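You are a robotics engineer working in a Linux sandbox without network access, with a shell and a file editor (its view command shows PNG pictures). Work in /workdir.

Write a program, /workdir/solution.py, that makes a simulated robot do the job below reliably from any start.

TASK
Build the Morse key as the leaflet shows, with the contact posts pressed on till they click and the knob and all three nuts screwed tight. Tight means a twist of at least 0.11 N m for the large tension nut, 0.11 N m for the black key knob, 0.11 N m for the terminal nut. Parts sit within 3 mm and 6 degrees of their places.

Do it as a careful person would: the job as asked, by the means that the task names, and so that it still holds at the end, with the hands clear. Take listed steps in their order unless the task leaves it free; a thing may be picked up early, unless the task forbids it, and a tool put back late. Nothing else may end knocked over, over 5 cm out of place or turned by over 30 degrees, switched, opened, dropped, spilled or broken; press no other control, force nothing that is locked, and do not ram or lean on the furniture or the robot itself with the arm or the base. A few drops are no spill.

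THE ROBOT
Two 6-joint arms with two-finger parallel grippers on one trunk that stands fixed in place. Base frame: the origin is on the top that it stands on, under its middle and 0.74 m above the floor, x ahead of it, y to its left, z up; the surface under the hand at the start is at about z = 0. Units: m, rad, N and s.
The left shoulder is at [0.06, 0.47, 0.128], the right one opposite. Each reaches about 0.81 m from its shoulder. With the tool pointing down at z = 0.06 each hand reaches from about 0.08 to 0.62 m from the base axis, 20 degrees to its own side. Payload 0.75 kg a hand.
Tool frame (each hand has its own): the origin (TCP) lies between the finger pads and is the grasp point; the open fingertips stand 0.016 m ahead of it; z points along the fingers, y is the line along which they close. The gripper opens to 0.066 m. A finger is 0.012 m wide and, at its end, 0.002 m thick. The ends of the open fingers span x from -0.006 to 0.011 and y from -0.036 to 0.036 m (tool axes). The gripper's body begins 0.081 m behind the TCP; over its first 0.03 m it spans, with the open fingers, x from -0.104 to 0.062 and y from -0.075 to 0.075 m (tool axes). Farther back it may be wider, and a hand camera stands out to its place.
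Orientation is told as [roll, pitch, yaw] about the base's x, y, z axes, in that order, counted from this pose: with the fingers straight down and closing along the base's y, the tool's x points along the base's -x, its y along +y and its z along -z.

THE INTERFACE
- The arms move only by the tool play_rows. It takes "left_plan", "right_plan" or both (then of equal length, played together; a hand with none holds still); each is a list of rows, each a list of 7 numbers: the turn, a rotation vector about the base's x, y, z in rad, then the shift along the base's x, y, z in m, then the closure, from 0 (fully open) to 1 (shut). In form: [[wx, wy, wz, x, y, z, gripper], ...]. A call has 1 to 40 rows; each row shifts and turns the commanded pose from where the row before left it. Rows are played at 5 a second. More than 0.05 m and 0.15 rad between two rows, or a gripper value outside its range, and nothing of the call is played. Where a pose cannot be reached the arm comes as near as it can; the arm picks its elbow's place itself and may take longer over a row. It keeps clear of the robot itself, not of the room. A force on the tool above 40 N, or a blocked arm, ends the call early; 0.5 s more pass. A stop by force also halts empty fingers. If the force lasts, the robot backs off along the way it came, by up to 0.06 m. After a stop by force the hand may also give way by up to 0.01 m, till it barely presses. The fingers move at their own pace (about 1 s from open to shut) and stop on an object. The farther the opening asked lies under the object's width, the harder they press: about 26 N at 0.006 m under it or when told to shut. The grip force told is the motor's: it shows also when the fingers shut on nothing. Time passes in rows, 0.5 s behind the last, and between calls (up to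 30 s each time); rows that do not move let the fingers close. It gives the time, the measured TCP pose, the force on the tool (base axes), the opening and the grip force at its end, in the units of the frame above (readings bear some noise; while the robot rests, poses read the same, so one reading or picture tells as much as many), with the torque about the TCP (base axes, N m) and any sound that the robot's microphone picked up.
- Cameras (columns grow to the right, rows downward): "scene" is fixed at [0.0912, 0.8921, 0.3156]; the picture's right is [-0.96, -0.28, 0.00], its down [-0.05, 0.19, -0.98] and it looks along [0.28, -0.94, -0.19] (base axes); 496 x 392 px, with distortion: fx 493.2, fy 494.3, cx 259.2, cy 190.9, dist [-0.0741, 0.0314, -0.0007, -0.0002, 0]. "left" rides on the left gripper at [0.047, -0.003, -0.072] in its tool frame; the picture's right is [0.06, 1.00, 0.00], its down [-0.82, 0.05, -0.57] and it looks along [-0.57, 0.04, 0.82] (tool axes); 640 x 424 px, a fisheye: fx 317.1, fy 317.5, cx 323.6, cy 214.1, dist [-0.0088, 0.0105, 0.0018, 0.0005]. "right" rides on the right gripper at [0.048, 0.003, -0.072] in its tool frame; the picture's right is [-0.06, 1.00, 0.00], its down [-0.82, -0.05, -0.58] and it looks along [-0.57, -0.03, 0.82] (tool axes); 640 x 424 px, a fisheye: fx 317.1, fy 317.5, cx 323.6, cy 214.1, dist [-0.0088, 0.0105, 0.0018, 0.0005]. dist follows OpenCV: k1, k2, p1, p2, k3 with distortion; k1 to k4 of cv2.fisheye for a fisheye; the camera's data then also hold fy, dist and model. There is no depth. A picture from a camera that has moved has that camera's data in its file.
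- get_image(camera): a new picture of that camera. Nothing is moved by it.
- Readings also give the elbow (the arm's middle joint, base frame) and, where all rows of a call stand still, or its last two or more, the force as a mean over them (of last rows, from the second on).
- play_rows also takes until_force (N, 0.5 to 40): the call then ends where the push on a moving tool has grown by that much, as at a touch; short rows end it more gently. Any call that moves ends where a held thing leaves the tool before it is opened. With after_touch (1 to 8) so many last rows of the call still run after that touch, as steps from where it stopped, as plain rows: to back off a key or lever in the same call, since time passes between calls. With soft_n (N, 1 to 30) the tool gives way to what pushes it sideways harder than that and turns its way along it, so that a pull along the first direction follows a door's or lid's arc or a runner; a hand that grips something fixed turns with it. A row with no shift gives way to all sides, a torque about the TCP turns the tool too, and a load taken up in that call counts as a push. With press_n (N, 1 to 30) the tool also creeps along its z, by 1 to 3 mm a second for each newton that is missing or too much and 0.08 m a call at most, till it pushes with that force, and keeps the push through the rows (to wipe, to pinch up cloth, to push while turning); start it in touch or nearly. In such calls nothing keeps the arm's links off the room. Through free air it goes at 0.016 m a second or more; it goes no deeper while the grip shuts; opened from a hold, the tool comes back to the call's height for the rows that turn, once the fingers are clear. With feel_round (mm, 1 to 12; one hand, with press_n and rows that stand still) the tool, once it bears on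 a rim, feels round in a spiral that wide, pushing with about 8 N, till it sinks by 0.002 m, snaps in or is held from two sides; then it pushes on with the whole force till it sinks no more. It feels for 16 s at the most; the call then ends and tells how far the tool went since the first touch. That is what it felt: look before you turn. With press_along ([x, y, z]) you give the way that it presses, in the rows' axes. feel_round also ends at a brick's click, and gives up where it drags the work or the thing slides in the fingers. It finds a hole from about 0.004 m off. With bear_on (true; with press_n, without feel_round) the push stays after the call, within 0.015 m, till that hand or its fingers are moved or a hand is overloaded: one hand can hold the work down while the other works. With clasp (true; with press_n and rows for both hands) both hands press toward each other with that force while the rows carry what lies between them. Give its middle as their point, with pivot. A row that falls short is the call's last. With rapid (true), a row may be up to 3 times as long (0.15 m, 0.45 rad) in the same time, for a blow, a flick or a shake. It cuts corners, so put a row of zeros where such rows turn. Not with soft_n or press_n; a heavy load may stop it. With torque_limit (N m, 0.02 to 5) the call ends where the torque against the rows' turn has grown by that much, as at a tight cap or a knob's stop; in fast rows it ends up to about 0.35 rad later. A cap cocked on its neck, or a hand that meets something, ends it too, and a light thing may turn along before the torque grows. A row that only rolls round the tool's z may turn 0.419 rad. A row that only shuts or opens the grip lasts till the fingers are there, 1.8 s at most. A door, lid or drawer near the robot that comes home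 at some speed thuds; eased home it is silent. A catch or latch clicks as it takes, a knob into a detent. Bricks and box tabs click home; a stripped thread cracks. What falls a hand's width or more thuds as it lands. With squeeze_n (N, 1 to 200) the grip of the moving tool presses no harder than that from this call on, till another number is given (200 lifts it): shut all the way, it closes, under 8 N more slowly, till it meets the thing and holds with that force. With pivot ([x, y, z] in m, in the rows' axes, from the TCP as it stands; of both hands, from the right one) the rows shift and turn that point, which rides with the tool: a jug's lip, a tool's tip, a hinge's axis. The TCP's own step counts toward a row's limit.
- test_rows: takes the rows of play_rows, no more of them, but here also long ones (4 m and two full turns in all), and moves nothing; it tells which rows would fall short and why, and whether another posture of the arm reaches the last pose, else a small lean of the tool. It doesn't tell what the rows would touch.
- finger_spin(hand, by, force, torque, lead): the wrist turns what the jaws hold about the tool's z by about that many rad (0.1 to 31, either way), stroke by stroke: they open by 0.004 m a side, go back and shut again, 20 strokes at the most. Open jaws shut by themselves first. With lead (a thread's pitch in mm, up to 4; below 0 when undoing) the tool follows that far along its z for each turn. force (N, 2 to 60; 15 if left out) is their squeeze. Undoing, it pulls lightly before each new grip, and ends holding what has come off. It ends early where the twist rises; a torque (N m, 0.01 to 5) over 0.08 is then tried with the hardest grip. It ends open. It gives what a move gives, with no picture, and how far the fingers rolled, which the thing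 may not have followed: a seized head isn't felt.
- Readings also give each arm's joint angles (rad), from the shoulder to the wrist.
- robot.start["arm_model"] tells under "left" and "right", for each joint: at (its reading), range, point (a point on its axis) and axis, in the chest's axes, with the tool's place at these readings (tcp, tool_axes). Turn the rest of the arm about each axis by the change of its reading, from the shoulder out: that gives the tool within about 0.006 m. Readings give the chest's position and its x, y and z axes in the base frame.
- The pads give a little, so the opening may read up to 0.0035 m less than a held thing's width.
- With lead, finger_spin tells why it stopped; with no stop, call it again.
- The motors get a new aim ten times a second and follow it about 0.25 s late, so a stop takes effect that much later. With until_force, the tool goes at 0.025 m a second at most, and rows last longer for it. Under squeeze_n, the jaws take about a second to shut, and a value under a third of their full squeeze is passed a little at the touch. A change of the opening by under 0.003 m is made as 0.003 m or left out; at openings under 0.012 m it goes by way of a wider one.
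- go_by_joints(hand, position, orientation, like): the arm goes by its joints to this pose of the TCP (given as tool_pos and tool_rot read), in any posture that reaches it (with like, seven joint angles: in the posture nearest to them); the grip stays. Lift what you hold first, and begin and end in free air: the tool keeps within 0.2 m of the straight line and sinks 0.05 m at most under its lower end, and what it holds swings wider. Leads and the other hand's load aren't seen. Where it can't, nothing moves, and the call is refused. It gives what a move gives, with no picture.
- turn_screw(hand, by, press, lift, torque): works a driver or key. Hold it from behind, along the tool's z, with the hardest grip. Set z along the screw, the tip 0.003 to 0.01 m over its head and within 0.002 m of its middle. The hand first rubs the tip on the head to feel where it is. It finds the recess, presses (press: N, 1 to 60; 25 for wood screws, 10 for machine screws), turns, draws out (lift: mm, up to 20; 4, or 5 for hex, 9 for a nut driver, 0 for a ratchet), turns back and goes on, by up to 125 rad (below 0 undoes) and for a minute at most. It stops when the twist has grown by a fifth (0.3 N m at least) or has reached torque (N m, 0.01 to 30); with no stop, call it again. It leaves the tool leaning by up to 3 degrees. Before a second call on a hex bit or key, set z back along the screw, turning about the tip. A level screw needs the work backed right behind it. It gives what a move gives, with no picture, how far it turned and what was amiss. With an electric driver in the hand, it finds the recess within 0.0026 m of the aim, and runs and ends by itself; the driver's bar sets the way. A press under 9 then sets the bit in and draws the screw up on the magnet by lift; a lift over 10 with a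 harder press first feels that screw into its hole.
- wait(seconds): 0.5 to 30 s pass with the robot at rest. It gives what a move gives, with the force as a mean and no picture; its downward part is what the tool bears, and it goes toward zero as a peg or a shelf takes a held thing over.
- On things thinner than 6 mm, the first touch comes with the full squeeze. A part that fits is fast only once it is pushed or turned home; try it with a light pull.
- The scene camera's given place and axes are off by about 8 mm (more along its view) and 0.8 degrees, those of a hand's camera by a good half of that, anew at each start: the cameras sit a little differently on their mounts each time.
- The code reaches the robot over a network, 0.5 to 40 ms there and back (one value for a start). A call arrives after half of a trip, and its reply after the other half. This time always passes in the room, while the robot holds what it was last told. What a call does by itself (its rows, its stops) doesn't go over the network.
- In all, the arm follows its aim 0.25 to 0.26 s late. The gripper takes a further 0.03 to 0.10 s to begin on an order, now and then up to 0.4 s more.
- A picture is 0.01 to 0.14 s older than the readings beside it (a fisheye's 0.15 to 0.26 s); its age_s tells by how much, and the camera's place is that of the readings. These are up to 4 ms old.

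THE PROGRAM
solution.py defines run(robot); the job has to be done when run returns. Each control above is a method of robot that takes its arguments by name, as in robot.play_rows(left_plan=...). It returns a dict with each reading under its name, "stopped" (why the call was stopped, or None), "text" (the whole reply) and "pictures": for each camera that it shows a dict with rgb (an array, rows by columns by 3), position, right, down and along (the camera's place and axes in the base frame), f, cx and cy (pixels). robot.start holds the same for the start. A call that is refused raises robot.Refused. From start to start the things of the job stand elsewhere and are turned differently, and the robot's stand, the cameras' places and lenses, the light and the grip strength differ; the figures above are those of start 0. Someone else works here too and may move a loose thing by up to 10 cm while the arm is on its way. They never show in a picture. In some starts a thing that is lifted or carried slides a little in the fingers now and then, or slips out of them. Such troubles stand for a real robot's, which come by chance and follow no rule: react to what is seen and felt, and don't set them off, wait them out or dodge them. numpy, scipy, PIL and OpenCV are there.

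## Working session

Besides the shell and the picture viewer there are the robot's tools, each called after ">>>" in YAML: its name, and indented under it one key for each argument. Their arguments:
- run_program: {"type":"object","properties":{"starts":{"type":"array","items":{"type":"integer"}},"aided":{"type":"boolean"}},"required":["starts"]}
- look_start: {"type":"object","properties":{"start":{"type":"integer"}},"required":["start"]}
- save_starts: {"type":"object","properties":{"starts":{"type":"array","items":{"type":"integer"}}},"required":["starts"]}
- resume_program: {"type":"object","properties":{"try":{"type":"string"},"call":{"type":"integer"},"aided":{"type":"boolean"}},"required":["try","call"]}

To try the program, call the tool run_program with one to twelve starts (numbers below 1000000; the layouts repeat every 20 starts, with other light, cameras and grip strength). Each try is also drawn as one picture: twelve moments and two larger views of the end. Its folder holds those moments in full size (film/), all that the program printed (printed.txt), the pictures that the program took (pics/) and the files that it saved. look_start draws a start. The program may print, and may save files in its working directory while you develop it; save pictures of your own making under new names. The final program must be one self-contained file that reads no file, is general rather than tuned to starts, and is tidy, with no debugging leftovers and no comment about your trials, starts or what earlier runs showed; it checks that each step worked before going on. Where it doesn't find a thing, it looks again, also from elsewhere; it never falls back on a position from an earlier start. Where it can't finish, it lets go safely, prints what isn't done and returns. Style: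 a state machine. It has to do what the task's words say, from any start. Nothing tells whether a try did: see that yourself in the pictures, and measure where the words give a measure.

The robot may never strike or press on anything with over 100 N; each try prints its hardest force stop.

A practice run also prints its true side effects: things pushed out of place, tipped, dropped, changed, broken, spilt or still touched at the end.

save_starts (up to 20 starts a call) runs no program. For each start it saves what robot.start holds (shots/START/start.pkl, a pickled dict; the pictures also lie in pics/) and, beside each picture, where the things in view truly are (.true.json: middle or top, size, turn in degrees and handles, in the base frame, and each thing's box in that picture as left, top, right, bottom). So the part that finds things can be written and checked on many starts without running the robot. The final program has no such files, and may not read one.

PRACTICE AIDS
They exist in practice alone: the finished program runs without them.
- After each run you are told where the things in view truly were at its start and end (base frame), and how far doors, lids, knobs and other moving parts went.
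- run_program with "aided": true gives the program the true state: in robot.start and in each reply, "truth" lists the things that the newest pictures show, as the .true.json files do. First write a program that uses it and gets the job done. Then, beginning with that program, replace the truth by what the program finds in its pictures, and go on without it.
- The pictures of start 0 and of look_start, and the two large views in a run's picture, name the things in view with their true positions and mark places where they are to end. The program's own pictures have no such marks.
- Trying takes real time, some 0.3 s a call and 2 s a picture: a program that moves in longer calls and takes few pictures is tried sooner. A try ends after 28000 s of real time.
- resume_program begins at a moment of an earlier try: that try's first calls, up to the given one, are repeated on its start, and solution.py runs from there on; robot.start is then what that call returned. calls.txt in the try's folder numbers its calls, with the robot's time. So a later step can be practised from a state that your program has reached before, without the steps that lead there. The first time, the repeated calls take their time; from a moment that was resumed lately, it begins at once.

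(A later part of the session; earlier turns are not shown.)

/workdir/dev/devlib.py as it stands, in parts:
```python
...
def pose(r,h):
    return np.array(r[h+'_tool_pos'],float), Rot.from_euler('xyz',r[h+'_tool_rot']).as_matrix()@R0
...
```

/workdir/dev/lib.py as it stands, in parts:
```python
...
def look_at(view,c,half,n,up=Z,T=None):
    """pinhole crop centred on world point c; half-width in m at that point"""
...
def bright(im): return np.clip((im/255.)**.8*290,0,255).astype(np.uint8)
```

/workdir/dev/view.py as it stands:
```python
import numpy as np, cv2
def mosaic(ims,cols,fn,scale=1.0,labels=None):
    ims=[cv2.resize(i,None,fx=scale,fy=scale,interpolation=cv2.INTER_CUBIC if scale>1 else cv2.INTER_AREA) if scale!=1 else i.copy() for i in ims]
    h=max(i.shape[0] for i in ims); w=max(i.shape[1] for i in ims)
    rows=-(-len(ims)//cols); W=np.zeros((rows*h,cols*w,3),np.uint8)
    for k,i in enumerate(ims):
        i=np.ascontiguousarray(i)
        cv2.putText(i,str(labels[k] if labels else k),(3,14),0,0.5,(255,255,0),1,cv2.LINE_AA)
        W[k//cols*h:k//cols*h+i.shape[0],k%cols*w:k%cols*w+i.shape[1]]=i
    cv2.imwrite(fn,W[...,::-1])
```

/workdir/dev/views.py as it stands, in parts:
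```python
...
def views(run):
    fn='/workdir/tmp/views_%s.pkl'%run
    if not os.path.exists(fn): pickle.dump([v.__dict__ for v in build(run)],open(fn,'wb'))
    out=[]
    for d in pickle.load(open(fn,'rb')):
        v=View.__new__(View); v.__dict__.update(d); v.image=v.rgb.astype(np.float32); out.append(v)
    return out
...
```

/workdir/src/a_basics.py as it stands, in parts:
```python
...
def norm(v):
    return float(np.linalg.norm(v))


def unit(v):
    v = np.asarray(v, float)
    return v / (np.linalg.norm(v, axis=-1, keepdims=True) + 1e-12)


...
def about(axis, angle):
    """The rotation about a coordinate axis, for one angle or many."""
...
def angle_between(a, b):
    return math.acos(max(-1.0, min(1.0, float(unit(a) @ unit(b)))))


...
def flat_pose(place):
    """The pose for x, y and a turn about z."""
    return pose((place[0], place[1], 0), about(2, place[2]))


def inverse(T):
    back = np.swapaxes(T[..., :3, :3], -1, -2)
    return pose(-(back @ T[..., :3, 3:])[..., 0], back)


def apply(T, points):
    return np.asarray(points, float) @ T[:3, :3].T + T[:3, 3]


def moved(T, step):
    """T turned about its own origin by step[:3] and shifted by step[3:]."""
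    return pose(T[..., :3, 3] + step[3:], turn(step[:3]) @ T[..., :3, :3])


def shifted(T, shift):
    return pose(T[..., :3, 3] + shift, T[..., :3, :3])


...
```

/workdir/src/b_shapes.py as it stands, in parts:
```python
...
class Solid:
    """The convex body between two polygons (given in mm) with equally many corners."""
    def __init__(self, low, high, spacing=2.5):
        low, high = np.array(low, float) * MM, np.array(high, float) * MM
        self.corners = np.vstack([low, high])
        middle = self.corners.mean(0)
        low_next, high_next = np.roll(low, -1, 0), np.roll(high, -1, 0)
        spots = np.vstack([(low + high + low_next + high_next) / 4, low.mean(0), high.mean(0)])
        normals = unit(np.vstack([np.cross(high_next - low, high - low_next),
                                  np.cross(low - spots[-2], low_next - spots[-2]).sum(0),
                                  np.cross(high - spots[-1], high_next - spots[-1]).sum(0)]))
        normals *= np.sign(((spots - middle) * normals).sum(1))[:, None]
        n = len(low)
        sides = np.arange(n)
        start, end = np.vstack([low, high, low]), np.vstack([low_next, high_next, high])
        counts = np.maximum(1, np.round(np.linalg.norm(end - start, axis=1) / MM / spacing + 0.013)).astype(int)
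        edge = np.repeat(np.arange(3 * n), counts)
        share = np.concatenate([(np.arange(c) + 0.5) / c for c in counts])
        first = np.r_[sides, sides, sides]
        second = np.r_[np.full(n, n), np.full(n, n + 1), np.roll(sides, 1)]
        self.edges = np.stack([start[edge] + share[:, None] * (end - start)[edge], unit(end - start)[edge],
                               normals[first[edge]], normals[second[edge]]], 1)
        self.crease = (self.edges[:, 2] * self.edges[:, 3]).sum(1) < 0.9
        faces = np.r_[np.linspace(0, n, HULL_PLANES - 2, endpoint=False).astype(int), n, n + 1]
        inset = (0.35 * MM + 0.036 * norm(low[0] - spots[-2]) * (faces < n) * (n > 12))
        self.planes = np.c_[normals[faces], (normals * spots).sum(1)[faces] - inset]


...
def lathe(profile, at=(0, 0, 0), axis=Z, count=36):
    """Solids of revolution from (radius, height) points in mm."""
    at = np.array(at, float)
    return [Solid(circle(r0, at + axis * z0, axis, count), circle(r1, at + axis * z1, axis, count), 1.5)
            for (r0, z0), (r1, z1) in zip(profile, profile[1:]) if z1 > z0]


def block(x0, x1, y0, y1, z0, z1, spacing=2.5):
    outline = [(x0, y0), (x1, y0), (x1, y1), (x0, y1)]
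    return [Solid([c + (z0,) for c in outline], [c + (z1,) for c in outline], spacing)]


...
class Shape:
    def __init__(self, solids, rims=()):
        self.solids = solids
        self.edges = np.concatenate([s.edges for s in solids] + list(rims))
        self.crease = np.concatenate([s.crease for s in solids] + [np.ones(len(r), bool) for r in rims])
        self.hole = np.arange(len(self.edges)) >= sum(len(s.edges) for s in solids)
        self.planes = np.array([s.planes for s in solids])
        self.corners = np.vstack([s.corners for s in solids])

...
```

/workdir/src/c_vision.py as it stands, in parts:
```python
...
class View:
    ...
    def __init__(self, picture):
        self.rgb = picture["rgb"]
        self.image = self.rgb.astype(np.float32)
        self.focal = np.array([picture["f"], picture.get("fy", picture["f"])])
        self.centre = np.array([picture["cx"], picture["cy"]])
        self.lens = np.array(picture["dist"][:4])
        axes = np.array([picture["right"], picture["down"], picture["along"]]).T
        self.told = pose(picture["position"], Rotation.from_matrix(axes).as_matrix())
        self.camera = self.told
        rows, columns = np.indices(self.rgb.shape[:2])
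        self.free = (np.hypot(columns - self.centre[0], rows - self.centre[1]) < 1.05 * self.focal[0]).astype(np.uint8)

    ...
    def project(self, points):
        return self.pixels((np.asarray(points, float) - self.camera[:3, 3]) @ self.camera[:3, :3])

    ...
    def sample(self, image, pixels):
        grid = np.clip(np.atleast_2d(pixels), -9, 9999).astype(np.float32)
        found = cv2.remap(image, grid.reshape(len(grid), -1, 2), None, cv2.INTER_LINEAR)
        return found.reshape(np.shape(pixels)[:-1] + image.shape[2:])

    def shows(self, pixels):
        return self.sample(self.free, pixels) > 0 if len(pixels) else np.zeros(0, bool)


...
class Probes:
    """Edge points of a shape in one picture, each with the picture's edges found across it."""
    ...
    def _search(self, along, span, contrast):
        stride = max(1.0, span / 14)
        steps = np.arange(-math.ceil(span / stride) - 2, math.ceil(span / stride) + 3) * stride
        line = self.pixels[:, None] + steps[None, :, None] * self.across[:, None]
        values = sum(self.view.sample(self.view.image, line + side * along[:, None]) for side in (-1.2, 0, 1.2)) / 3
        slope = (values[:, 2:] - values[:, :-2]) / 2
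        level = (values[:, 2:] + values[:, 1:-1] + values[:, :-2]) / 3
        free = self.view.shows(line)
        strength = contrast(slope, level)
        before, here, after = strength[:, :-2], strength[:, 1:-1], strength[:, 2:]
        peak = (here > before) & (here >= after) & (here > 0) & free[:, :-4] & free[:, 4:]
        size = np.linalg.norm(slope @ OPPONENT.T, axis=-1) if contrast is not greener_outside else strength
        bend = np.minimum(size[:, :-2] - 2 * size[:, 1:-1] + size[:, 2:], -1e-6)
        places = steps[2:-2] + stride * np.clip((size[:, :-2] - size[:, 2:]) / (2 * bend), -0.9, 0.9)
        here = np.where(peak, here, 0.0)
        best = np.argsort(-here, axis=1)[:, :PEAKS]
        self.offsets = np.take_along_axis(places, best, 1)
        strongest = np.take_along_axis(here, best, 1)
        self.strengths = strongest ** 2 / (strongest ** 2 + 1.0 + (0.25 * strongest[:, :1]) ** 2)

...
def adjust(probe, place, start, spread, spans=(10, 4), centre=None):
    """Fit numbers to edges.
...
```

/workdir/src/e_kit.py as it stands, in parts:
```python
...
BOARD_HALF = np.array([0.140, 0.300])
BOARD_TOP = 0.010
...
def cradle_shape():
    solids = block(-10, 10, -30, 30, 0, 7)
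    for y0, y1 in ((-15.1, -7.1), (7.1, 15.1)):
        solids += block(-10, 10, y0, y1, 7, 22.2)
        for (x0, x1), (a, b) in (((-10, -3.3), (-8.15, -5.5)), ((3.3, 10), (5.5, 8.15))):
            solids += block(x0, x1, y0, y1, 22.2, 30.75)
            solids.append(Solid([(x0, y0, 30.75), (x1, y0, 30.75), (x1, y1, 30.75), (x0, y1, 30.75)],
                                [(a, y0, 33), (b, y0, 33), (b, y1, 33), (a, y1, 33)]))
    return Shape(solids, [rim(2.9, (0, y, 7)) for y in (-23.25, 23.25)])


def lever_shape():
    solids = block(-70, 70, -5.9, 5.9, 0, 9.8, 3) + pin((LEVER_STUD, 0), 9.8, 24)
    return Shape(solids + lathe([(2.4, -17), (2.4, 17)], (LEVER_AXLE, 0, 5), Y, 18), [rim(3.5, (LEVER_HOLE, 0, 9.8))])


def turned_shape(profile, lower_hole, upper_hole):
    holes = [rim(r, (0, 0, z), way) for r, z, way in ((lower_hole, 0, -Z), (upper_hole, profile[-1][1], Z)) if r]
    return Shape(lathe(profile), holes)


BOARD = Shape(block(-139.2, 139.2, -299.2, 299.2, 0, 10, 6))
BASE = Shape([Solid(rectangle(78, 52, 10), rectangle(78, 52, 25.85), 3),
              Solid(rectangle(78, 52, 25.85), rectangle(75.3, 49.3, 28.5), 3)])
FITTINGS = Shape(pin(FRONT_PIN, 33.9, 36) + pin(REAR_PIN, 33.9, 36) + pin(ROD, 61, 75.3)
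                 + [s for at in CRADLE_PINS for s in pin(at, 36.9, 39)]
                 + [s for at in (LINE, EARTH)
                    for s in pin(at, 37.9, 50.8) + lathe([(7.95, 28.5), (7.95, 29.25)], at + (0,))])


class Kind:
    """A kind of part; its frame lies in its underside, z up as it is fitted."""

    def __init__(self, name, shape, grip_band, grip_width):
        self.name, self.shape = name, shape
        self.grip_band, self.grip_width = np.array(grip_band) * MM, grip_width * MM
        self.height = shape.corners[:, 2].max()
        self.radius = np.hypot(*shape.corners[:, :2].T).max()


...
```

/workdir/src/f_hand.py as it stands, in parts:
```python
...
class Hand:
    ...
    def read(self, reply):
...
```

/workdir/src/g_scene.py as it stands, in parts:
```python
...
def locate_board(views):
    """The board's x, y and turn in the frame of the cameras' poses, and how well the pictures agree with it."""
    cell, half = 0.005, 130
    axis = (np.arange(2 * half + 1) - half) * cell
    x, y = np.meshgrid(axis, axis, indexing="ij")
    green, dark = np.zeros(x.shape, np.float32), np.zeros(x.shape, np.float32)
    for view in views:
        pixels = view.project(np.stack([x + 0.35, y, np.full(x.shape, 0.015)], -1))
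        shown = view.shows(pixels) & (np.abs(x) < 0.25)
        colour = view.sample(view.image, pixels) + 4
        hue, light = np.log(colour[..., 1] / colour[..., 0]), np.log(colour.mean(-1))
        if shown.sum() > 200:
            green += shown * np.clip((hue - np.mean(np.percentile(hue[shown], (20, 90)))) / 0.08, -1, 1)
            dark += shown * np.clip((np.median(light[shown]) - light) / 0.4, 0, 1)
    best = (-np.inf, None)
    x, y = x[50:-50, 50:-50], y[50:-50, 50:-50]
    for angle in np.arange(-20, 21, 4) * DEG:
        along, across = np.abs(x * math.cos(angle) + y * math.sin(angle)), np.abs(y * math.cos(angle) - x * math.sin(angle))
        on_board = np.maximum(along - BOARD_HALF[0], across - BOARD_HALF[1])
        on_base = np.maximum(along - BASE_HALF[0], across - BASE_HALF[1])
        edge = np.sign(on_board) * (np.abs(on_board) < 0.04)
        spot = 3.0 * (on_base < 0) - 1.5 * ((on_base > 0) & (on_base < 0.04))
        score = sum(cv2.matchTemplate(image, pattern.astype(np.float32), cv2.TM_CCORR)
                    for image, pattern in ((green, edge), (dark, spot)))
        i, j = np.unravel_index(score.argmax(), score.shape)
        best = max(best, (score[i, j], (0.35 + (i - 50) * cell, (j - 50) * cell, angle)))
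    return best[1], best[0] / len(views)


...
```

```bash
cd /workdir; python - <<'E'
import re
p='src/c_vision.py'; s=open(p).read()
s=s.replace('''        self.image = self.rgb.astype(np.float32)
''','')
s=s.replace('''values = sum(self.view.sample(self.view.image, line + side * along[:, None]) for side in (-1.2, 0, 1.2)) / 3''','''values = np.mean([self.view.sample(self.view.rgb, line + side * along[:, None]) for side in (-1.2, 0, 1.2)], 0)''')
open(p,'w').write(s)
p='src/g_scene.py'; s=open(p).read()
s=s.replace("colour = view.sample(view.image, pixels) + 4","colour = view.sample(view.rgb, pixels) + 4.0")
open(p,'w').write(s)
p='dev/views.py'; s=open(p).read()
s=s.replace("; v.image=v.rgb.astype(np.float32)","")
open(p,'w').write(s)

p='src/e_kit.py'; s=open(p).read()
i=s.index('class Kind:')
s=s[:i]+'''FIXTURES = Shape(block(-45, 45, 290, 298, 10, 24) + block(-45, 45, -298, -290, 10, 24)
                 + block(42, 48, -196, -156, 10, 18) + block(-48, -42, -196, -156, 10, 18)
                 + lathe([(9, 10), (9, 18)], (60, -240, 0)))
LABELS = Shape(block(-137, -123, 221, 294, 10, 10.2))
LEAFLET = Shape([Solid([(0, -210, 0), (60, -210, 0), (60, 210, 0), (0, 210, 0)],
                       [(125, -210, 265), (127, -210, 265), (127, 210, 265), (125, 210, 265)], 8)])
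GREY, BRASS, RED_PAINT, GREEN_PAINT, BROWN = range(5)


class Kind:
    """A kind of part; its frame lies in its underside, z up as it is fitted. Lengths are given in mm."""

    def __init__(self, name, shape, paint, band, width, round_=True, two_way=False, tone=None):
        self.name, self.shape, self.paint, self.tone = name, shape, paint, tone
        self.band, self.width = np.array(band) * MM, width * MM
        self.round, self.two_way = round_, two_way
        self.height = shape.corners[:, 2].max()
        self.radius = np.hypot(*shape.corners[:, :2].T).max()
        self.middle = Z * self.band.mean()


COLLAR = turned_shape([(7.5, 0), (7.5, 9.8)], 2.9, 2.9)
KNOB_PROFILE = [(7.1, 0), (7.1, 11), (13.5, 13.8), (13.5, 22.5), (9.7, 26.3), (1, 28.3)]
POST = Kind("contact post", turned_shape([(7, 0), (7, 17), (3, 20)], 3.2, 0), GREY, (0, 17), 14, tone=(0.16, 0.15))
SPRING = Kind("coil spring", turned_shape([(5.9, 0), (5.9, 20)], 4.3, 4.3), GREY, (0, 20), 12, two_way=True, tone=(0.13, -0.2))
CRADLE = Kind("brass bearing cradle", cradle_shape(), BRASS, (7, 30), 30, round_=False)
RED = Kind("red collar", COLLAR, RED_PAINT, (0, 9.8), 15, two_way=True)
GREEN = Kind("green collar", COLLAR, GREEN_PAINT, (0, 9.8), 15, two_way=True)
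NUT = Kind("terminal nut", nut_shape(8.2), GREY, (4.1, 13), 16.4, tone=(0.16, 0.15))
LEVER = Kind("brass key lever", lever_shape(), BRASS, (0, 9.8), 12, round_=False)
PLATE = Kind("brown finger plate", turned_shape([(20, 0), (20, 4.3)], 2.85, 2.85), BROWN, (0, 4.3), 40, two_way=True)
BUSH = Kind("white bush", turned_shape([(8, 0), (8, 7.8)], 2.85, 2.85), GREY, (0, 7.8), 16, two_way=True, tone=(0.09, 0.3))
KNOB = Kind("black key knob", turned_shape(KNOB_PROFILE, 3, 0), GREY, (13.8, 22.5), 27, tone=(0.17, -0.7))
TENSION_NUT = Kind("large tension nut", nut_shape(10.7), BRASS, (4.1, 13), 21.4)
'''
s=s.replace('''BOARD = Shape(''','''def nut_shape(radius):
    return turned_shape([(5.7, 0), (5.7, 4.1), (radius, 4.1), (radius, 13)], 3.2, 2.58)


BOARD = Shape(''')
s=s.replace('''block(-10, 10, -30''','''block(-10, 10, -30''')
s=s.replace('''(7.95, 29.25)], at + (0,))])


FIXTURES''','''(7.95, 29.25)], at + (0,))])
FIXTURES''')
open(p,'w').write(s)
E
cat > src/h_parts.py <<'E'
# --------------------------------------------------------------------------
# Finding the loose parts
# --------------------------------------------------------------------------

# A tint is (log red/green, log blue/green), counted from the board's. Each colour spans a line between two tints.
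PAINT_TINTS = [((-0.05, 0.095), (-0.08, 0.2)), ((0.0, -0.33), (0.2, -0.78)), ((0.55, 0.06), (1.1, 0.15)),
               ((-0.5, -0.17), (-0.95, -0.42)), ((0.29, -0.03), (0.36, -0.05))]
GROUND_TINTS = [((0, 0), (-0.27, 0.05)), ((0, 0), (0.18, -0.18)), ((-0.14, 0.135), (-0.17, 0.135))]
TINT_STEP = 0.01


def paint_table():
    """For each tint, how surely it is each paint (0 to 255)."""
    tints = (np.indices((256, 256)).transpose(1, 2, 0) - 128) * TINT_STEP
    distances = []
    for a, b in np.array(PAINT_TINTS + GROUND_TINTS):
        share = np.clip((tints - a) @ (b - a) / ((b - a) @ (b - a)), 0, 1)
        distances.append(np.linalg.norm(tints - a - share[..., None] * (b - a), axis=-1))
    own = distances[:len(PAINT_TINTS)]
    others = [np.min(distances[:k] + distances[k + 1:], 0) for k in range(len(own))]
    return np.stack([255 * np.clip(0.5 + (b - a) / (b + a), 0, 1) for a, b in zip(own, others)], -1).astype(np.uint8)


PAINT_TABLE = paint_table()


def tones(rgb):
    """The tint and the log of the brightness."""
    logs = np.log(rgb + np.float32(6))
    return np.stack([logs[..., 0] - logs[..., 1], logs[..., 2] - logs[..., 1], logs.mean(-1)], -1)


def board_tone(view):
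    x, y = np.meshgrid(np.linspace(-0.13, 0.13, 40), np.linspace(-0.28, 0.28, 80))
    pixels = view.project(np.stack([x, y, np.full(x.shape, BOARD_TOP)], -1)[(np.abs(x) > 0.1) | (np.abs(y) > 0.075)])
    pixels = pixels[view.shows(pixels)]
    return np.median(tones(view.sample(view.rgb, pixels)), 0) if len(pixels) > 60 else None


def blot(view, image, shape, T):
    """Clear the pixels that a shape covers."""
    for solid in shape.solids:
        points = apply(inverse(view.camera) @ T, np.vstack([solid.edges[:, 0], solid.corners]))
        pixels = view.pixels(points[points[:, 2] > 0.2 * np.linalg.norm(points, axis=1)])
        if len(pixels) > 2:
            cv2.fillConvexPoly(image, cv2.convexHull(np.round(pixels).astype(np.int32)), 0)


def sort_paints(view, white, known):
    """Give a view its paints, and the pixels that known things leave clear."""
    view.white = white
    tints = (tones(cv2.GaussianBlur(view.rgb.astype(np.float32), (0, 0), 0.8)) - white)[..., :2]
    index = np.clip(np.round(tints / TINT_STEP) + 128, 0, 255).astype(int)
    view.paints = PAINT_TABLE[index[..., 0], index[..., 1]].transpose(2, 0, 1).copy()
    clear = np.ones_like(view.free)
    for shape, T in known:
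        blot(view, clear, shape, T)
    view.clear = cv2.erode(clear, np.ones((5, 5), np.uint8)) & view.free


def find_leaflet(views):
    place = lambda x: [inverse(view.camera) @ flat_pose(x) for view in views]
    probe = lambda poses, span: [Probes(view, LEAFLET, local, span, greener_outside) for view, local in zip(views, poses)]
    found = adjust(probe, place, (BOARD_HALF[0] + 0.035, 0, 0), np.array([0.015, 0.05, 2 * DEG]), (70, 30, 10, 4))[0]
    return flat_pose(found - X * 1.5 * MM)


def ground(x, y):
    return BOARD_TOP * ((np.abs(x) < BOARD_HALF[0]) & (np.abs(y) < BOARD_HALF[1]))


def find_spots(views):
    """Patches of the parts' paints on and around the board: (paint, centre, direction, area)."""
    x, y = np.meshgrid(np.arange(-0.26, 0.2, 2 * MM), np.arange(-0.42, 0.42, 2 * MM), indexing="ij")
    points = np.stack([x, y, ground(x, y) + 7 * MM], -1)
    votes, total = np.zeros((len(PAINT_TINTS),) + x.shape), np.full(x.shape, 0.3 ** -4)
    for view in views:
        pixels = view.project(points)
        weight = view.sample(view.clear, pixels) / np.square(np.square(points - view.camera[:3, 3]).sum(-1))
        votes += [weight * view.sample(paint, pixels) / 255 for paint in view.paints]
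        total += weight
    spots = []
    for paint, share in enumerate(votes / total):
        labels, count = ndimage.label(ndimage.gaussian_filter(share, 0.7) > 0.4)
        for label in range(1, count + 1):
            inside = points[labels == label]
            if len(inside) >= 8:
                way = np.linalg.eigh(np.cov(inside[:, :2].T))[1][:, 1]
                spots.append((paint, inside.mean(0), math.atan2(way[1], way[0]), len(inside) * (2 * MM) ** 2))
    return spots


def nearest_views(views, centre, reach, count=4):
    around = centre + reach * np.array([0 * X, X, -X, Y, -Y])
    worth = [np.mean(v.sample(v.clear, v.project(around))) ** 2 / norm(centre - v.camera[:3, 3]) for v in views]
    return [views[k] for k in np.argsort(worth)[::-1][:count] if worth[k] > 0.4 * max(worth)]


class Patch:
    """One paint round a spot as several views show it, laid flat on a level."""

    def __init__(self, views, paint, centre, half):
        self.views, self.centre, self.cell, self.size = views, centre, half / 50, 101
        offsets = (np.indices((self.size, self.size))[::-1].transpose(1, 2, 0) - 50) * self.cell
        pixels = [view.project(centre + np.dstack([offsets, 0 * offsets[..., 0]])) for view in views]
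        self.clear = np.array([view.sample(view.clear, p) for view, p in zip(views, pixels)], np.float32)
        self.paint = self.clear * np.array([view.sample(view.paints[paint], p) for view, p in zip(views, pixels)], np.float32) / 255
        self.tones = np.array([tones(view.sample(view.rgb, p)) - view.white for view, p in zip(views, pixels)])

    def outlines(self, shape, T):
        masks = np.zeros(self.paint.shape, np.uint8)
        for solid in shape.solids:
            corners = apply(T, solid.corners)
            for view, mask in zip(self.views, masks):
                eye = view.camera[:3, 3]
                cast = eye + (corners - eye) * ((eye[2] - self.centre[2]) / (eye[2] - corners[:, 2:]))
                cells = np.round(((cast - self.centre)[:, :2] / self.cell + 50) * 8).astype(np.int32)
                cv2.fillConvexPoly(mask, cv2.convexHull(cells), 255, cv2.LINE_4, 3)
        return masks > 0

    def best_shift(self, shape, T, most=10):
        """The pose shifted to where its outlines cover most paint and least else, and by how much."""
        masks = self.outlines(shape, T)[:, most:-most, most:-most].astype(np.float32)
        gain = sum(cv2.matchTemplate(2 * p - c, m, cv2.TM_CCORR) for p, c, m in zip(self.paint, self.clear, masks))
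        row, column = np.unravel_index(gain.argmax(), gain.shape)
        return gain.max(), shifted(T, np.array([column - most, row - most, 0]) * self.cell)

    def agreement(self, kind, T):
        """How well a part's outlines and tone agree with the pictures (1 at best)."""
        masks = self.outlines(kind.shape, T)
        wide = 2 * round(5 * MM / self.cell) + 1
        near = np.array([cv2.dilate(m.astype(np.uint8), np.ones((wide, wide), np.uint8)) for m in masks])
        both = (self.paint * masks).sum()
        overlap = both / ((self.clear * masks).sum() + (self.paint * near).sum() - both + 30)
        if kind.tone is None or both < 30:
            return overlap
        tone = np.median(self.tones[masks & (self.paint > 0.5)], 0)[1:]
        return overlap - 0.02 * np.minimum(np.square((tone - kind.tone) / (0.025, 0.25)), 9).sum()


def resting_poses(kind, centre, direction):
    """The ways in which a part may lie with its middle about here."""
    if kind is LEVER:
        turns = [about(2, direction + end + d * DEG) @ about(0, roll * DEG)
                 for end in (0, math.pi) for d in (-4, 0, 4) for roll in (-30, 0, 30)]
    else:
        tilts = (0, 50, 90) if kind.two_way else (0, 50, 90, 135, 180)
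        counts = [1 if kind.round and tilt % 180 == 0 else 8 if tilt % 90 else 16 if kind.round else 24 for tilt in tilts]
        turns = [about(2, 2 * math.pi * k / count) @ about(1, tilt * DEG) for tilt, count in zip(tilts, counts) for k in range(count)]
    levels = {float(ground(*(centre + 0.012 * way)[:2])) for way in (X, -X, Y, -Y)}
    if kind in (LEVER, PLATE):
        levels.add(0.018)
    for R in turns:
        middle, lowest = R @ kind.middle, (kind.shape.solids[0 if kind is LEVER else -1].corners @ R[2]).min()
        lowest = lowest if kind is LEVER else (kind.shape.corners @ R[2]).min()
        for level in levels:
            yield pose((centre[0] - middle[0], centre[1] - middle[1], level - lowest), R)


def fit_part(views, kind, T, spread, spans=(7, 3)):
    """Fit a part to the edges in some views; returns its pose and the edges' mean support."""
    centred, back = T @ pose(kind.middle), pose(-kind.middle)
    eyes = [inverse(view.camera) for view in views]
    place = lambda x: [eye @ moved(centred, x) @ back for eye in eyes]
    probe = lambda poses, span: [Probes(view, kind.shape, local, span) for view, local in zip(views, poses)]
    step, _, support = adjust(probe, place, np.zeros(6), spread, spans)
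    support = np.concatenate(support)
    return moved(centred, step) @ back, support.sum() / (len(support) + 3)


FREE_SPREAD = np.r_[[8 * DEG] * 3, [2.5 * MM] * 3]


def recognise(views, kind, centre, direction):
    """The best pose of a part of this kind at a spot, with its score."""
    patch = Patch(nearest_views(views, centre, 0.7 * kind.radius), kind.paint, centre, max(0.036, 1.6 * kind.radius))
    trials = sorted((patch.best_shift(kind.shape, T) for T in resting_poses(kind, centre, direction)), key=lambda t: -t[0])
    best, tried = (-np.inf, None), []
    for _, T in trials:
        way = T[:3, 2] if kind.round else T[:3, 0] + T[:3, 2]
        if len(tried) == 4 or any(max(way @ w, -kind.two_way * way @ w) > 0.8 * (way @ way) for w in tried):
            continue
        if patch.agreement(kind, T) < max(0.3, best[0] - 0.45):
            break
        tried.append(way)
        T, support = fit_part(patch.views, kind, T, FREE_SPREAD)
        score = patch.agreement(kind, T) + 0.5 * (support - 0.6)
        if score > best[0]:
            best = (score, T)
    return best
E
cat > dev/percept.py <<'E'
import sys; sys.path.insert(0,'/workdir/dev')
from views import *
from view import mosaic
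import time
KINDS=[POST,SPRING,CRADLE,RED,GREEN,NUT,LEVER,PLATE,BUSH,KNOB,TENSION_NUT]
def prepared(r):
    V=views(r); leaf=find_leaflet(V[:14])
    white={}
    for v in V:
        w=board_tone(v); white[v.side]=white[v.side] if w is None else w
        sort_paints(v,white[v.side],[(LEAFLET,leaf),(LABELS,np.eye(4)),(BASE,v.base),(FITTINGS,v.base)])
    return V,leaf
def truths(V):
    out=[]
    for v in V:
        for t in v.truth:
            if t['name'] in [k.name for k in KINDS]:
                out=[o for o in out if not(o['name']==t['name'] and (norm(o['centre']-t['centre'])<.005 or t['name'] not in('contact post','terminal nut')))]+[t]
    return out
if __name__=='__main__':
  for r in sys.argv[1:]:
    t0=time.time(); V,leaf=prepared('019_start'+r); t1=time.time(); S=find_spots(V); t2=time.time(); TR=truths(V)
    print(r,len(S),'spots','%.1f %.1f'%(t1-t0,t2-t1))
    for paint,c,d,a in S:
        near=min(TR,key=lambda t:norm((t['centre']-c)[:2])); dist=norm((near['centre']-c)[:2])
        res=sorted([(recognise(V,k,c,d)+(k,)) for k in KINDS if k.paint==paint and a<.003],key=lambda x:-x[0])
        txt=' '.join('%s:%.2f'%(k.name.split()[-1],s) for s,T,k in res[:2] if T is not None)
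        if res and res[0][1] is not None:
            s,T,k=res[0]; e=(apply(T,Z*k.height/2)-near['centre'])*1e3; tl=angle_between(T[:3,2],Z)/DEG
            tt=near['tilt']
            if k.two_way: tl,tt=min(tl,180-tl),min(tt,180-tt)
            bad=k.name!=near['name'] or norm(e)>2.5 or abs(tl-tt)>8
            if bad or (len(res)>1 and res[1][0]>s-.12) or s<.7: print('  ','BAD' if bad else '   ',paint,(c*1e3).round(),int(a*1e6),near['name'],near['tilt'],'d%.0f'%(dist*1e3),'|',txt,e.round(1),int(tl))
        else: print('   none',paint,(c*1e3).round(),int(a*1e6),near['name'] if dist<.02 else '')
    for t in TR:
        if min(norm((t['centre']-s[1])[:2]) for s in S)>.012: print('   MISSED',t['name'],t['centre']*1e3)
    print('   %.1f s'%(time.time()-t2))
E
python dev/percept.py 0 1 4
```

```text
0 17 spots 0.2 0.1
   BAD 0 [-221.  396.    7.] 320 terminal nut 0 d183 | knob:0.43 post:0.21 [-145.6  125.5   -5.4] 71
   BAD 0 [-116.  118.   17.] 280 terminal nut 0 d1 | nut:0.66 post:0.54 [0.9 0.8 3.6] 138
   BAD 0 [-83. 276.  17.] 272 terminal nut 0 d2 | nut:0.70 post:0.61 [ 1.7 -0.   6.9] 119
   BAD 0 [-82. 195.  17.] 239 white bush 0 d1 | bush:0.72 nut:0.48 [ 1.1 -0.5  3.5] 38
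   BAD 0 [ 38. 174.  17.] 300 contact post 91 d2 | post:0.67 spring:0.59 [ 2.6  2.4 -0.9] 95
   BAD 0 [ 74. 274.  17.] 199 coil spring 0 d1 | spring:0.66 post:0.51 [ 2.9 -0.7 -2.3] 6
   none 0 [ 100. -280.   17.] 52 
   none 0 [ 124. -286.   17.] 32 
   BAD 0 [163. -41.   7.] 160 contact post 90 d1 | post:0.61 nut:0.53 [ 4.9 -2.7 -2.3] 99
   none 1 [ 39. 392.   7.] 4060 
       1 [ 107. -303.   12.] 2276 brass key lever 8 d4 | lever:0.66 nut:0.48 [2.2 0.8 0.2] 13
   BAD 3 [-44. 280.  17.] 219 green collar 0 d2 | collar:0.72 [ 1.4 -0.1  1.5] 58
   6.2 s
1 17 spots 0.2 0.1
   none 0 [-204. -355.    7.] 6388 
       0 [-156.  -39.    7.] 119 white bush 90 d1 | bush:0.50 [ 0.6 -0.5  0.7] 88
   BAD 0 [-127.   36.   17.] 232 terminal nut 0 d3 | nut:0.63 post:0.58 [-0.8 -1.4  3.2] 129
   BAD 0 [-102.  258.   17.] 288 terminal nut 0 d1 | nut:0.46 post:0.42 [ 0.1 -0.5  1.2] 139
       0 [ -23. -166.   17.] 204 coil spring 0 d1 | spring:0.70 post:0.49 [ 1.4 -1.3 -0.4] 5
   none 0 [  70. -266.   17.] 52 
   none 0 [  90. -279.   17.] 48 
       0 [113.  67.  17.] 300 contact post 91 d1 | post:0.70 nut:0.61 [ 0.7 -0.7 -1.6] 92
       0 [151.  88.   7.] 227 contact post 90 d0 | post:0.58 spring:0.53 [ 0.8 -0.2 -1.9] 90
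   none 1 [ 39. 392.   7.] 4136 
   BAD 1 [  69. -292.   13.] 2192 brass key lever 0 d1 | lever:0.61 nut:0.44 [0.1 0.9 0. ] 13
       2 [-121. -211.   17.] 212 red collar 0 d1 | collar:0.66 [ 1.1 -0.9 -0.2] 4
   5.7 s
4 16 spots 0.2 0.1
   BAD 0 [-233. -353.    7.] 1268 red collar 0 d221 | knob:0.38 spring:0.23 [-174.2 -144.2   -5.7] 90
   BAD 0 [-172.   38.    7.] 140 terminal nut 180 d0 | nut:0.44 post:0.36 [ 1.7  0.6 -0.6] 52
   BAD 0 [-121.  -29.   17.] 252 terminal nut 0 d1 | post:0.62 nut:0.60 [1.6 1.8 0.2] 144
       0 [-73. 272.  17.] 140 coil spring 0 d1 | spring:0.47 bush:0.31 [ 1.1 -0.3  0.2] 3
   BAD 0 [-36. 245.  17.] 208 white bush 0 d1 | bush:0.64 nut:0.41 [1.1 0.8 3.6] 39
       0 [  -4. -140.   17.] 563 black key knob 0 d4 | knob:0.64 post:0.27 [ 1.1 -1.6  0.8] 2
       0 [115.  36.  17.] 288 contact post 91 d3 | post:0.61 nut:0.55 [ 1.1 -0.7 -1.9] 89
   BAD 0 [ 115. -133.   17.] 268 contact post 91 d2 | spring:0.55 post:0.55 [-0.  -1.7  2. ] 38
   none 0 [ 122. -175.   17.] 36 
   none 1 [ 38. 392.   7.] 4128 
   BAD 2 [ -67. -207.   17.] 212 red collar 0 d2 | collar:0.65 [ 1.  -1.4  0.3] 74
   BAD 3 [  3. 273.  17.] 232 green collar 0 d1 | collar:0.72 [ 0.6 -0.4  1.4] 54
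   5.8 s
```

```bash
cd /workdir/dev; cat > /tmp/t.py <<'E'
import sys; sys.path.insert(0,'/workdir/dev')
from percept import *
V,leaf=prepared('019_start0'); TR=truths(V); ims=[]
for t in TR:
    k=[k for k in KINDS if k.name==t['name']][0]
    if k in(LEVER,CRADLE,PLATE,TENSION_NUT,KNOB,RED): continue
    c=t['centre']; vs=nearest_views(V,c,.006); p=Patch(vs,k.paint,c,.025)
    T=pose(c-Z*k.height/2) if t['tilt']<5 else recognise(V,k,c,0)[1]
    M=p.outlines(k.shape,T)
    for i in range(4):
        if i>=len(vs): ims+=[np.zeros((190,190,3),np.uint8)]*2; continue
        im,pr=look_at(vs[i],c,.02,190); im=bright(im); ims.append(im)
        a=np.dstack([p.paint[i]*255,p.paint[i]*255,(1-p.clear[i])*255]).astype(np.uint8); a=cv2.resize(a,(190,190)); m=cv2.resize(M[i].astype(np.uint8)*255,(190,190))>127
        a[m^ndimage.binary_erosion(m)]=(255,0,0); ims.append(a)
mosaic(ims,8,'/workdir/tmp/m1.png')
E
python /tmp/t.py 2>&1 | tail -30
```

```text
(no output)
```

View /workdir/tmp/m1.png

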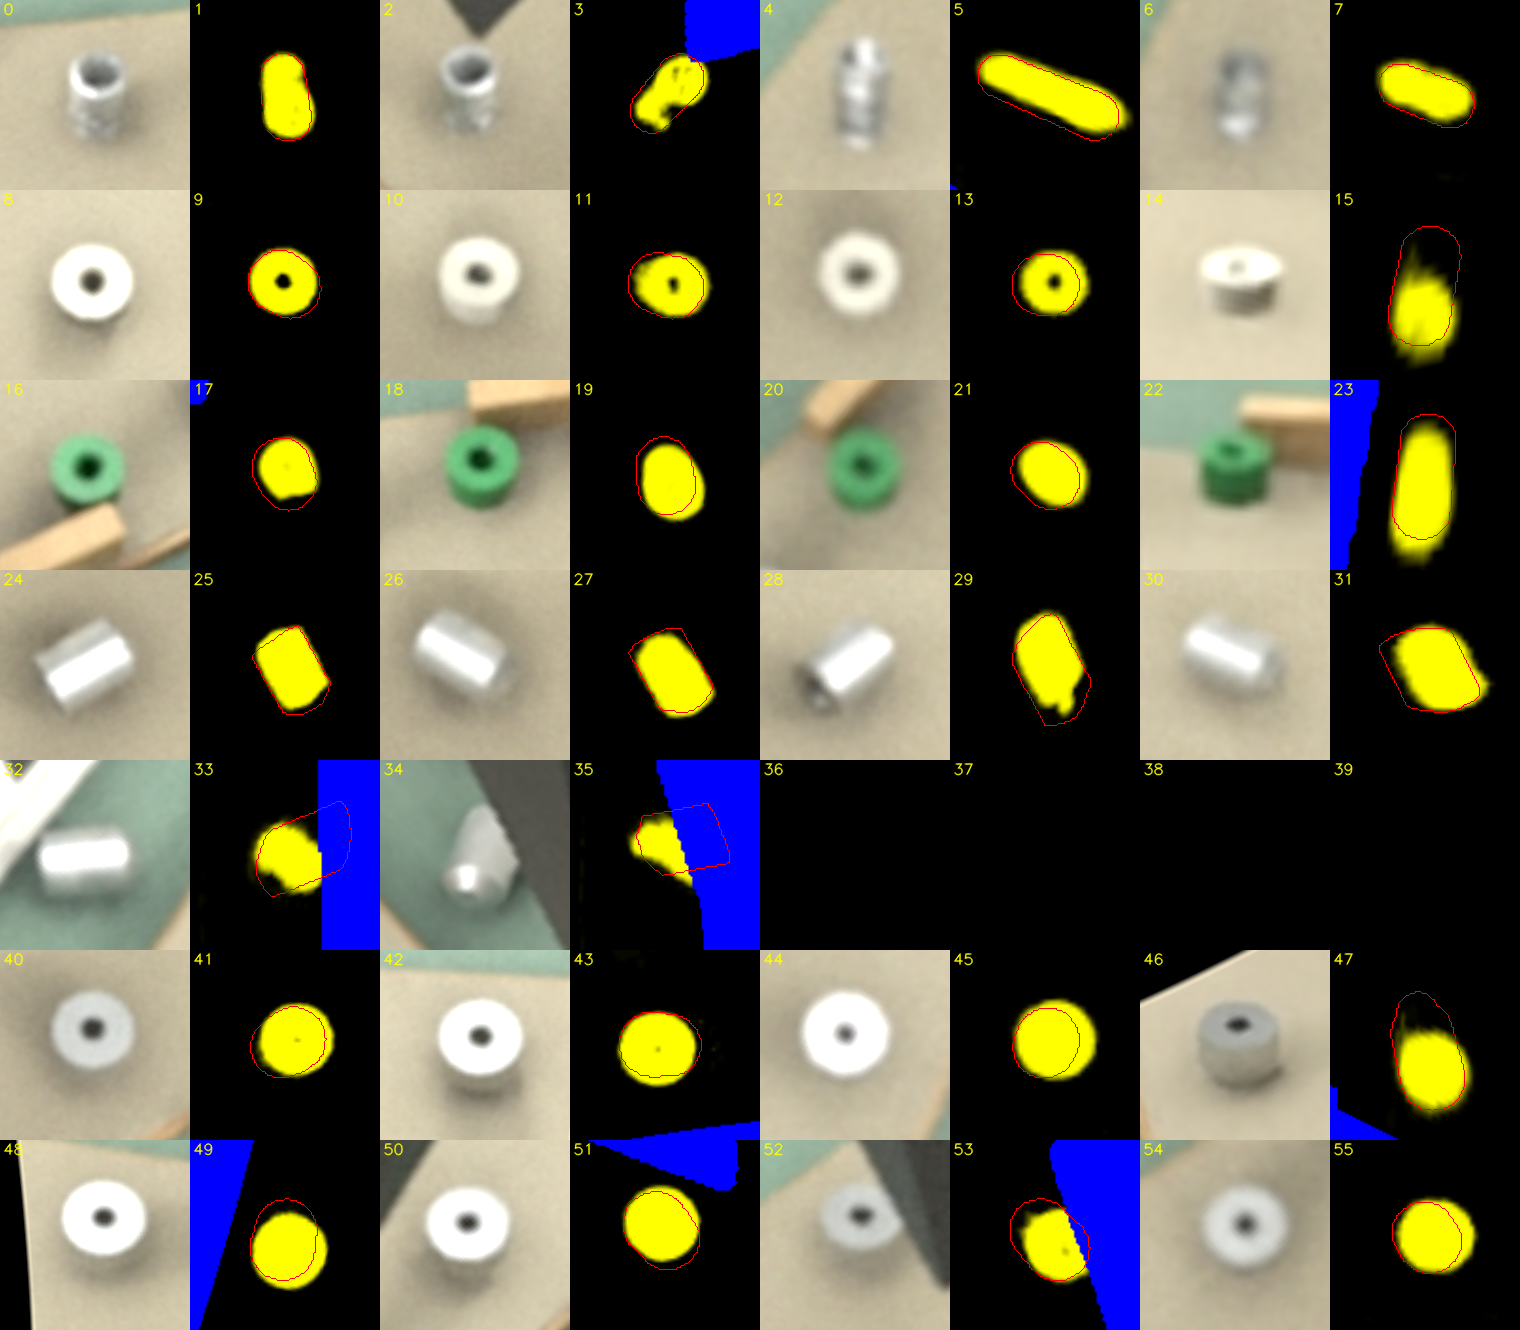

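```bash
cd /workdir; python - <<'E'
p='src/b_shapes.py'; s=open(p).read()
s=s.replace('''        n = len(low)
        sides''','''        self.faces, self.normals, self.spots = [*np.stack([low, low_next, high_next, high], 1), low, high], normals, spots
        n = len(low)
        sides''')
s=s.replace('''        self.solids = solids
''','''        self.solids, self.rims = solids, rims
''')
s=s.replace('''        self.hole = np.arange(len(self.edges)) >= sum(len(s.edges) for s in solids)
''','')
open(p,'w').write(s)
p='src/h_parts.py'; s=open(p).read()
s=s[:s.index('def nearest_views')]+'''def nearest_views(views, centre, reach, count=4):
    around = centre + reach * np.array([0 * X, X, -X, Y, -Y])
    worth = [np.mean(v.sample(v.clear, v.project(around))) ** 2 / norm(centre - v.camera[:3, 3]) for v in views]
    return [views[k] for k in np.argsort(worth)[::-1][:count] if worth[k] >= 0.62 * max(worth)]


WALL, TOP, HOLE = 1, 2, 3


class Patch:
    """One paint round a spot as several views show it, laid flat on a level."""

    def __init__(self, views, paint, centre, half):
        self.views, self.centre, self.cell = views, centre, half / 50
        offsets = (np.indices((101, 101))[::-1].transpose(1, 2, 0) - 50) * self.cell
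        pixels = [view.project(centre + np.dstack([offsets, 0 * offsets[..., 0]])) for view in views]
        self.clear = np.array([view.sample(view.clear, p) for view, p in zip(views, pixels)], np.float32)
        self.paint = self.clear * np.float32([view.sample(view.paints[paint], p) / 255 for view, p in zip(views, pixels)])
        self.tones = np.array([tones(view.sample(view.rgb, p)) - view.white for view, p in zip(views, pixels)])

    def draw(self, shape, poses):
        """For each view, what shows where: holes, faces that mirror the sky, and walls that may mirror the ground."""
        images = np.zeros(self.paint.shape, np.uint8)
        for view, T, image in zip(self.views, poses, images):
            eye, own_eye = view.camera[:3, 3], apply(inverse(T), view.camera[:3, 3])

            def fill(points, value):
                rays = apply(T, points) - eye
                cast = (eye + rays * (self.centre[2] - eye[2]) / rays[:, 2:] - self.centre)[:, :2] / self.cell + 50
                cv2.fillConvexPoly(image, cv2.convexHull(np.round(cast * 8).astype(np.int32)), value, cv2.LINE_4, 3)

            for solid in sorted(shape.solids, key=lambda s: -norm(s.corners.mean(0) - own_eye)):
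                fill(solid.corners, WALL)
                sight = unit(own_eye - solid.spots)
                facing = (sight * solid.normals).sum(1, keepdims=True)
                skyward = np.flatnonzero((facing[:, 0] > 0) & ((2 * facing * solid.normals - sight) @ T[2, :3] > 0.1))
                if len(skyward):
                    fill(np.vstack([solid.faces[k] for k in skyward]), TOP)
            for mouth in shape.rims:
                if unit(own_eye - mouth[0, 0]) @ mouth[0, 2] > 0.35:
                    fill(mouth[:, 0], HOLE)
        return images

    def best_shift(self, shape, T, most=10):
        """How much paint and little else a shape can cover when shifted, and its pose then."""
        images = self.draw(shape, [T] * len(self.views))[:, most:-most, most:-most]
        gain = sum(cv2.matchTemplate(np.dstack([paint, paint - clear]), np.float32([[0, 0], [1, 0.25], [1, 1], [1, 0]])[image], cv2.TM_CCORR)
                   for paint, clear, image in zip(self.paint, self.clear, images))
        row, column = np.unravel_index(gain.argmax(), gain.shape)
        return gain.max(), shifted(T, np.array([column - most, row - most, 0]) * self.cell)

    def widened(self, masks, by):
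        wide = 2 * round(by / self.cell) + 1
        return ndimage.maximum_filter(masks, (1, wide, wide))

    def agreement(self, kind, poses):
        """How well a part's outlines, holes and tone agree with the pictures (about 1 at best)."""
        images = self.draw(kind.shape, poses)
        inside, holes = images > 0, (images == HOLE) & (self.clear > 0)
        lacking = ((self.clear - self.paint) * np.array([0, 0.25, 1, 0])[images]).sum()
        score = (self.paint * inside).sum() / ((self.paint * self.widened(inside, 5 * MM)).sum() + lacking + 30)
        for light, hole, rim_ in zip(self.tones[..., 2], holes, self.widened(holes, 2 * MM) & inside & ~holes & (self.clear > 0)):
            if min(hole.sum(), rim_.sum()) > 3:
                score += np.clip(np.median(light[rim_]) - np.percentile(light[hole], 35) - 0.2, -0.3, 0.3) * 0.5 / len(images)
        tops = (images == TOP) & (self.paint > 0.5)
        if kind.tone and tops.any():
            score -= 0.02 * np.minimum(np.square((np.median(self.tones[tops], 0)[1:] - kind.tone) / (0.03, 0.3)), 9).sum()
        return score


def resting_poses(kind, centre, direction, levels):
    """The ways in which a part may lie about here, on one of these levels or leaning from one to another."""
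    leaning = len(levels) > 1
    if kind is LEVER:
        turns = [about(2, direction + end + d * DEG) @ about(0, roll * DEG)
                 for end in (0, math.pi) for d in (-4, 0, 4) for roll in (0, -30, 30)]
    else:
        tilts = [t for t in (0, 90, 180, 55, 135) if (t <= 90 or not kind.two_way) and (leaning or t % 90 == 0)]
        counts = [1 if kind.round and t % 180 == 0 else 8 if t % 90 else 16 if kind.round else 24 for t in tilts]
        turns = [about(2, 2 * math.pi * k / n) @ about(1, t * DEG) for t, n in zip(tilts, counts) for k in range(n)]
    underside = kind.shape.solids[0].corners if kind is LEVER else kind.shape.corners
    for R in turns:
        for level in levels:
            yield pose(np.r_[(centre - R @ kind.middle)[:2], level - (underside @ R[2]).min()], R)


def fit_part(views, kind, T, spread, spans=(7, 3)):
    """Fit a part to the edges; each view may be a little off. Returns its pose, its pose for each view, and the edges' support."""
    centred, back = T @ pose(kind.middle), pose(-kind.middle)
    eyes = inverse(np.array([view.camera for view in views]))
    doubts = [0.004 * norm(view.camera[:3, 3] - T[:3, 3]) * (len(views) > 1) + 1e-6 for view in views]
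    each = lambda x: shifted(moved(centred, x[:6]) @ back, x[6:].reshape(-1, 3))
    probe = lambda poses, span: [Probes(view, kind.shape, local, span) for view, local in zip(views, poses)]
    step, _, support = adjust(probe, lambda x: eyes @ each(x), np.zeros(6 + 3 * len(views)), np.r_[spread, np.repeat(doubts, 3)], spans)
    support = np.concatenate(support)
    return moved(centred, step[:6]) @ back, each(step), support.sum() / (len(support) + 3)


FLAT = np.array([0.2 * DEG, 0.2 * DEG, 8 * DEG, 2.5 * MM, 2.5 * MM, 0.15 * MM])
LEANING = np.r_[[8 * DEG] * 3, [2.5 * MM] * 3]


def recognise(views, kind, centre, direction, levels):
    """The best pose of a part of this kind at a spot, with its score."""
    patch = Patch(nearest_views(views, centre, 0.7 * kind.radius), kind.paint, centre, max(0.032, 1.5 * kind.radius))
    trials = sorted((patch.best_shift(kind.shape, T) for T in resting_poses(kind, centre, direction, levels)), key=lambda t: -t[0])
    best, tried = (-1.0, None), []
    for gain, T in trials:
        way = T[:3, 2] if kind.round else T[:3, 0] + T[:3, 2]
        if len(tried) > 5 or gain < 0.6 * trials[0][0] or any(max(way @ w, -kind.two_way * way @ w) > 0.85 * (way @ way) for w in tried):
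            continue
        tried.append(way)
        flat = abs(T[2, 2] - round(T[2, 2])) < 0.01
        for spread, penalty in [(FLAT, 0)] * flat + [(LEANING, 0.08)] * (len(levels) > 1 or not flat):
            found, poses, support = fit_part(patch.views, kind, T, spread)
            score = patch.agreement(kind, poses) + 0.5 * (support - 0.6) - penalty
            if score > best[0]:
                best = (score, found)
    return best
'''
open(p,'w').write(s)
p='dev/percept.py'; s=open(p).read()
s=s.replace("recognise(V,k,c,d)","recognise(V,k,c,d,levels(k,c))")
s=s.replace("def truths","""def levels(k,c):
    r=max(k.radius,k.height/2)+.004; a=np.linspace(0,6.28,12); L=set(np.round(ground(c[0]+r*np.cos(a),c[1]+r*np.sin(a)),4))
    if k in(LEVER,PLATE): L.add(.018)
    return L
def truths""")
s=s.replace("V,leaf=prepared('019_start'+r); t1","V,leaf=prepared(r if '_' in r else '019_start'+r); t1")
open(p,'w').write(s)
E
sed -i 's/\[(FLAT, 0)\] \* flat +/[(FLAT, 0)] * int(flat) +/' src/h_parts.py
python dev/percept.py 0 1 4
```

```text
0 17 spots 0.3 0.1
   BAD 0 [-221.  396.    7.] 320 terminal nut 0 d183 | knob:0.59 spring:0.51 [-136.1  124.1   -3.5] 90
   none 0 [ 100. -280.   17.] 52 
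   none 0 [ 124. -286.   17.] 32 
   BAD 0 [163. -41.   7.] 160 contact post 90 d1 | post:0.72 spring:0.66 [ 3.2 -1.  -0. ] 90
   none 1 [ 39. 392.   7.] 4060 
   BAD 1 [ 107. -303.   12.] 2276 brass key lever 8 d4 | lever:0.63 nut:0.49 [ 2.4  2.4 -6.3] 26
   9.6 s
1 17 spots 0.2 0.1
   none 0 [-204. -355.    7.] 6388 
   none 0 [  70. -266.   17.] 52 
   none 0 [  90. -279.   17.] 48 
       0 [151.  88.   7.] 227 contact post 90 d0 | post:0.81 spring:0.76 [ 0.3 -0.2 -0. ] 89
   none 1 [ 39. 392.   7.] 4136 
   BAD 1 [  69. -292.   13.] 2192 brass key lever 0 d1 | lever:0.78 nut:0.44 [ 1.1  1.7 -5.5] 15
   9.7 s
4 16 spots 0.2 0.1
   BAD 0 [-233. -353.    7.] 1268 red collar 0 d221 | knob:0.54 spring:0.33 [-170.7 -136.4   -1.5] 89
   none 0 [ 122. -175.   17.] 36 
   none 1 [ 38. 392.   7.] 4128 
   7.6 s
```

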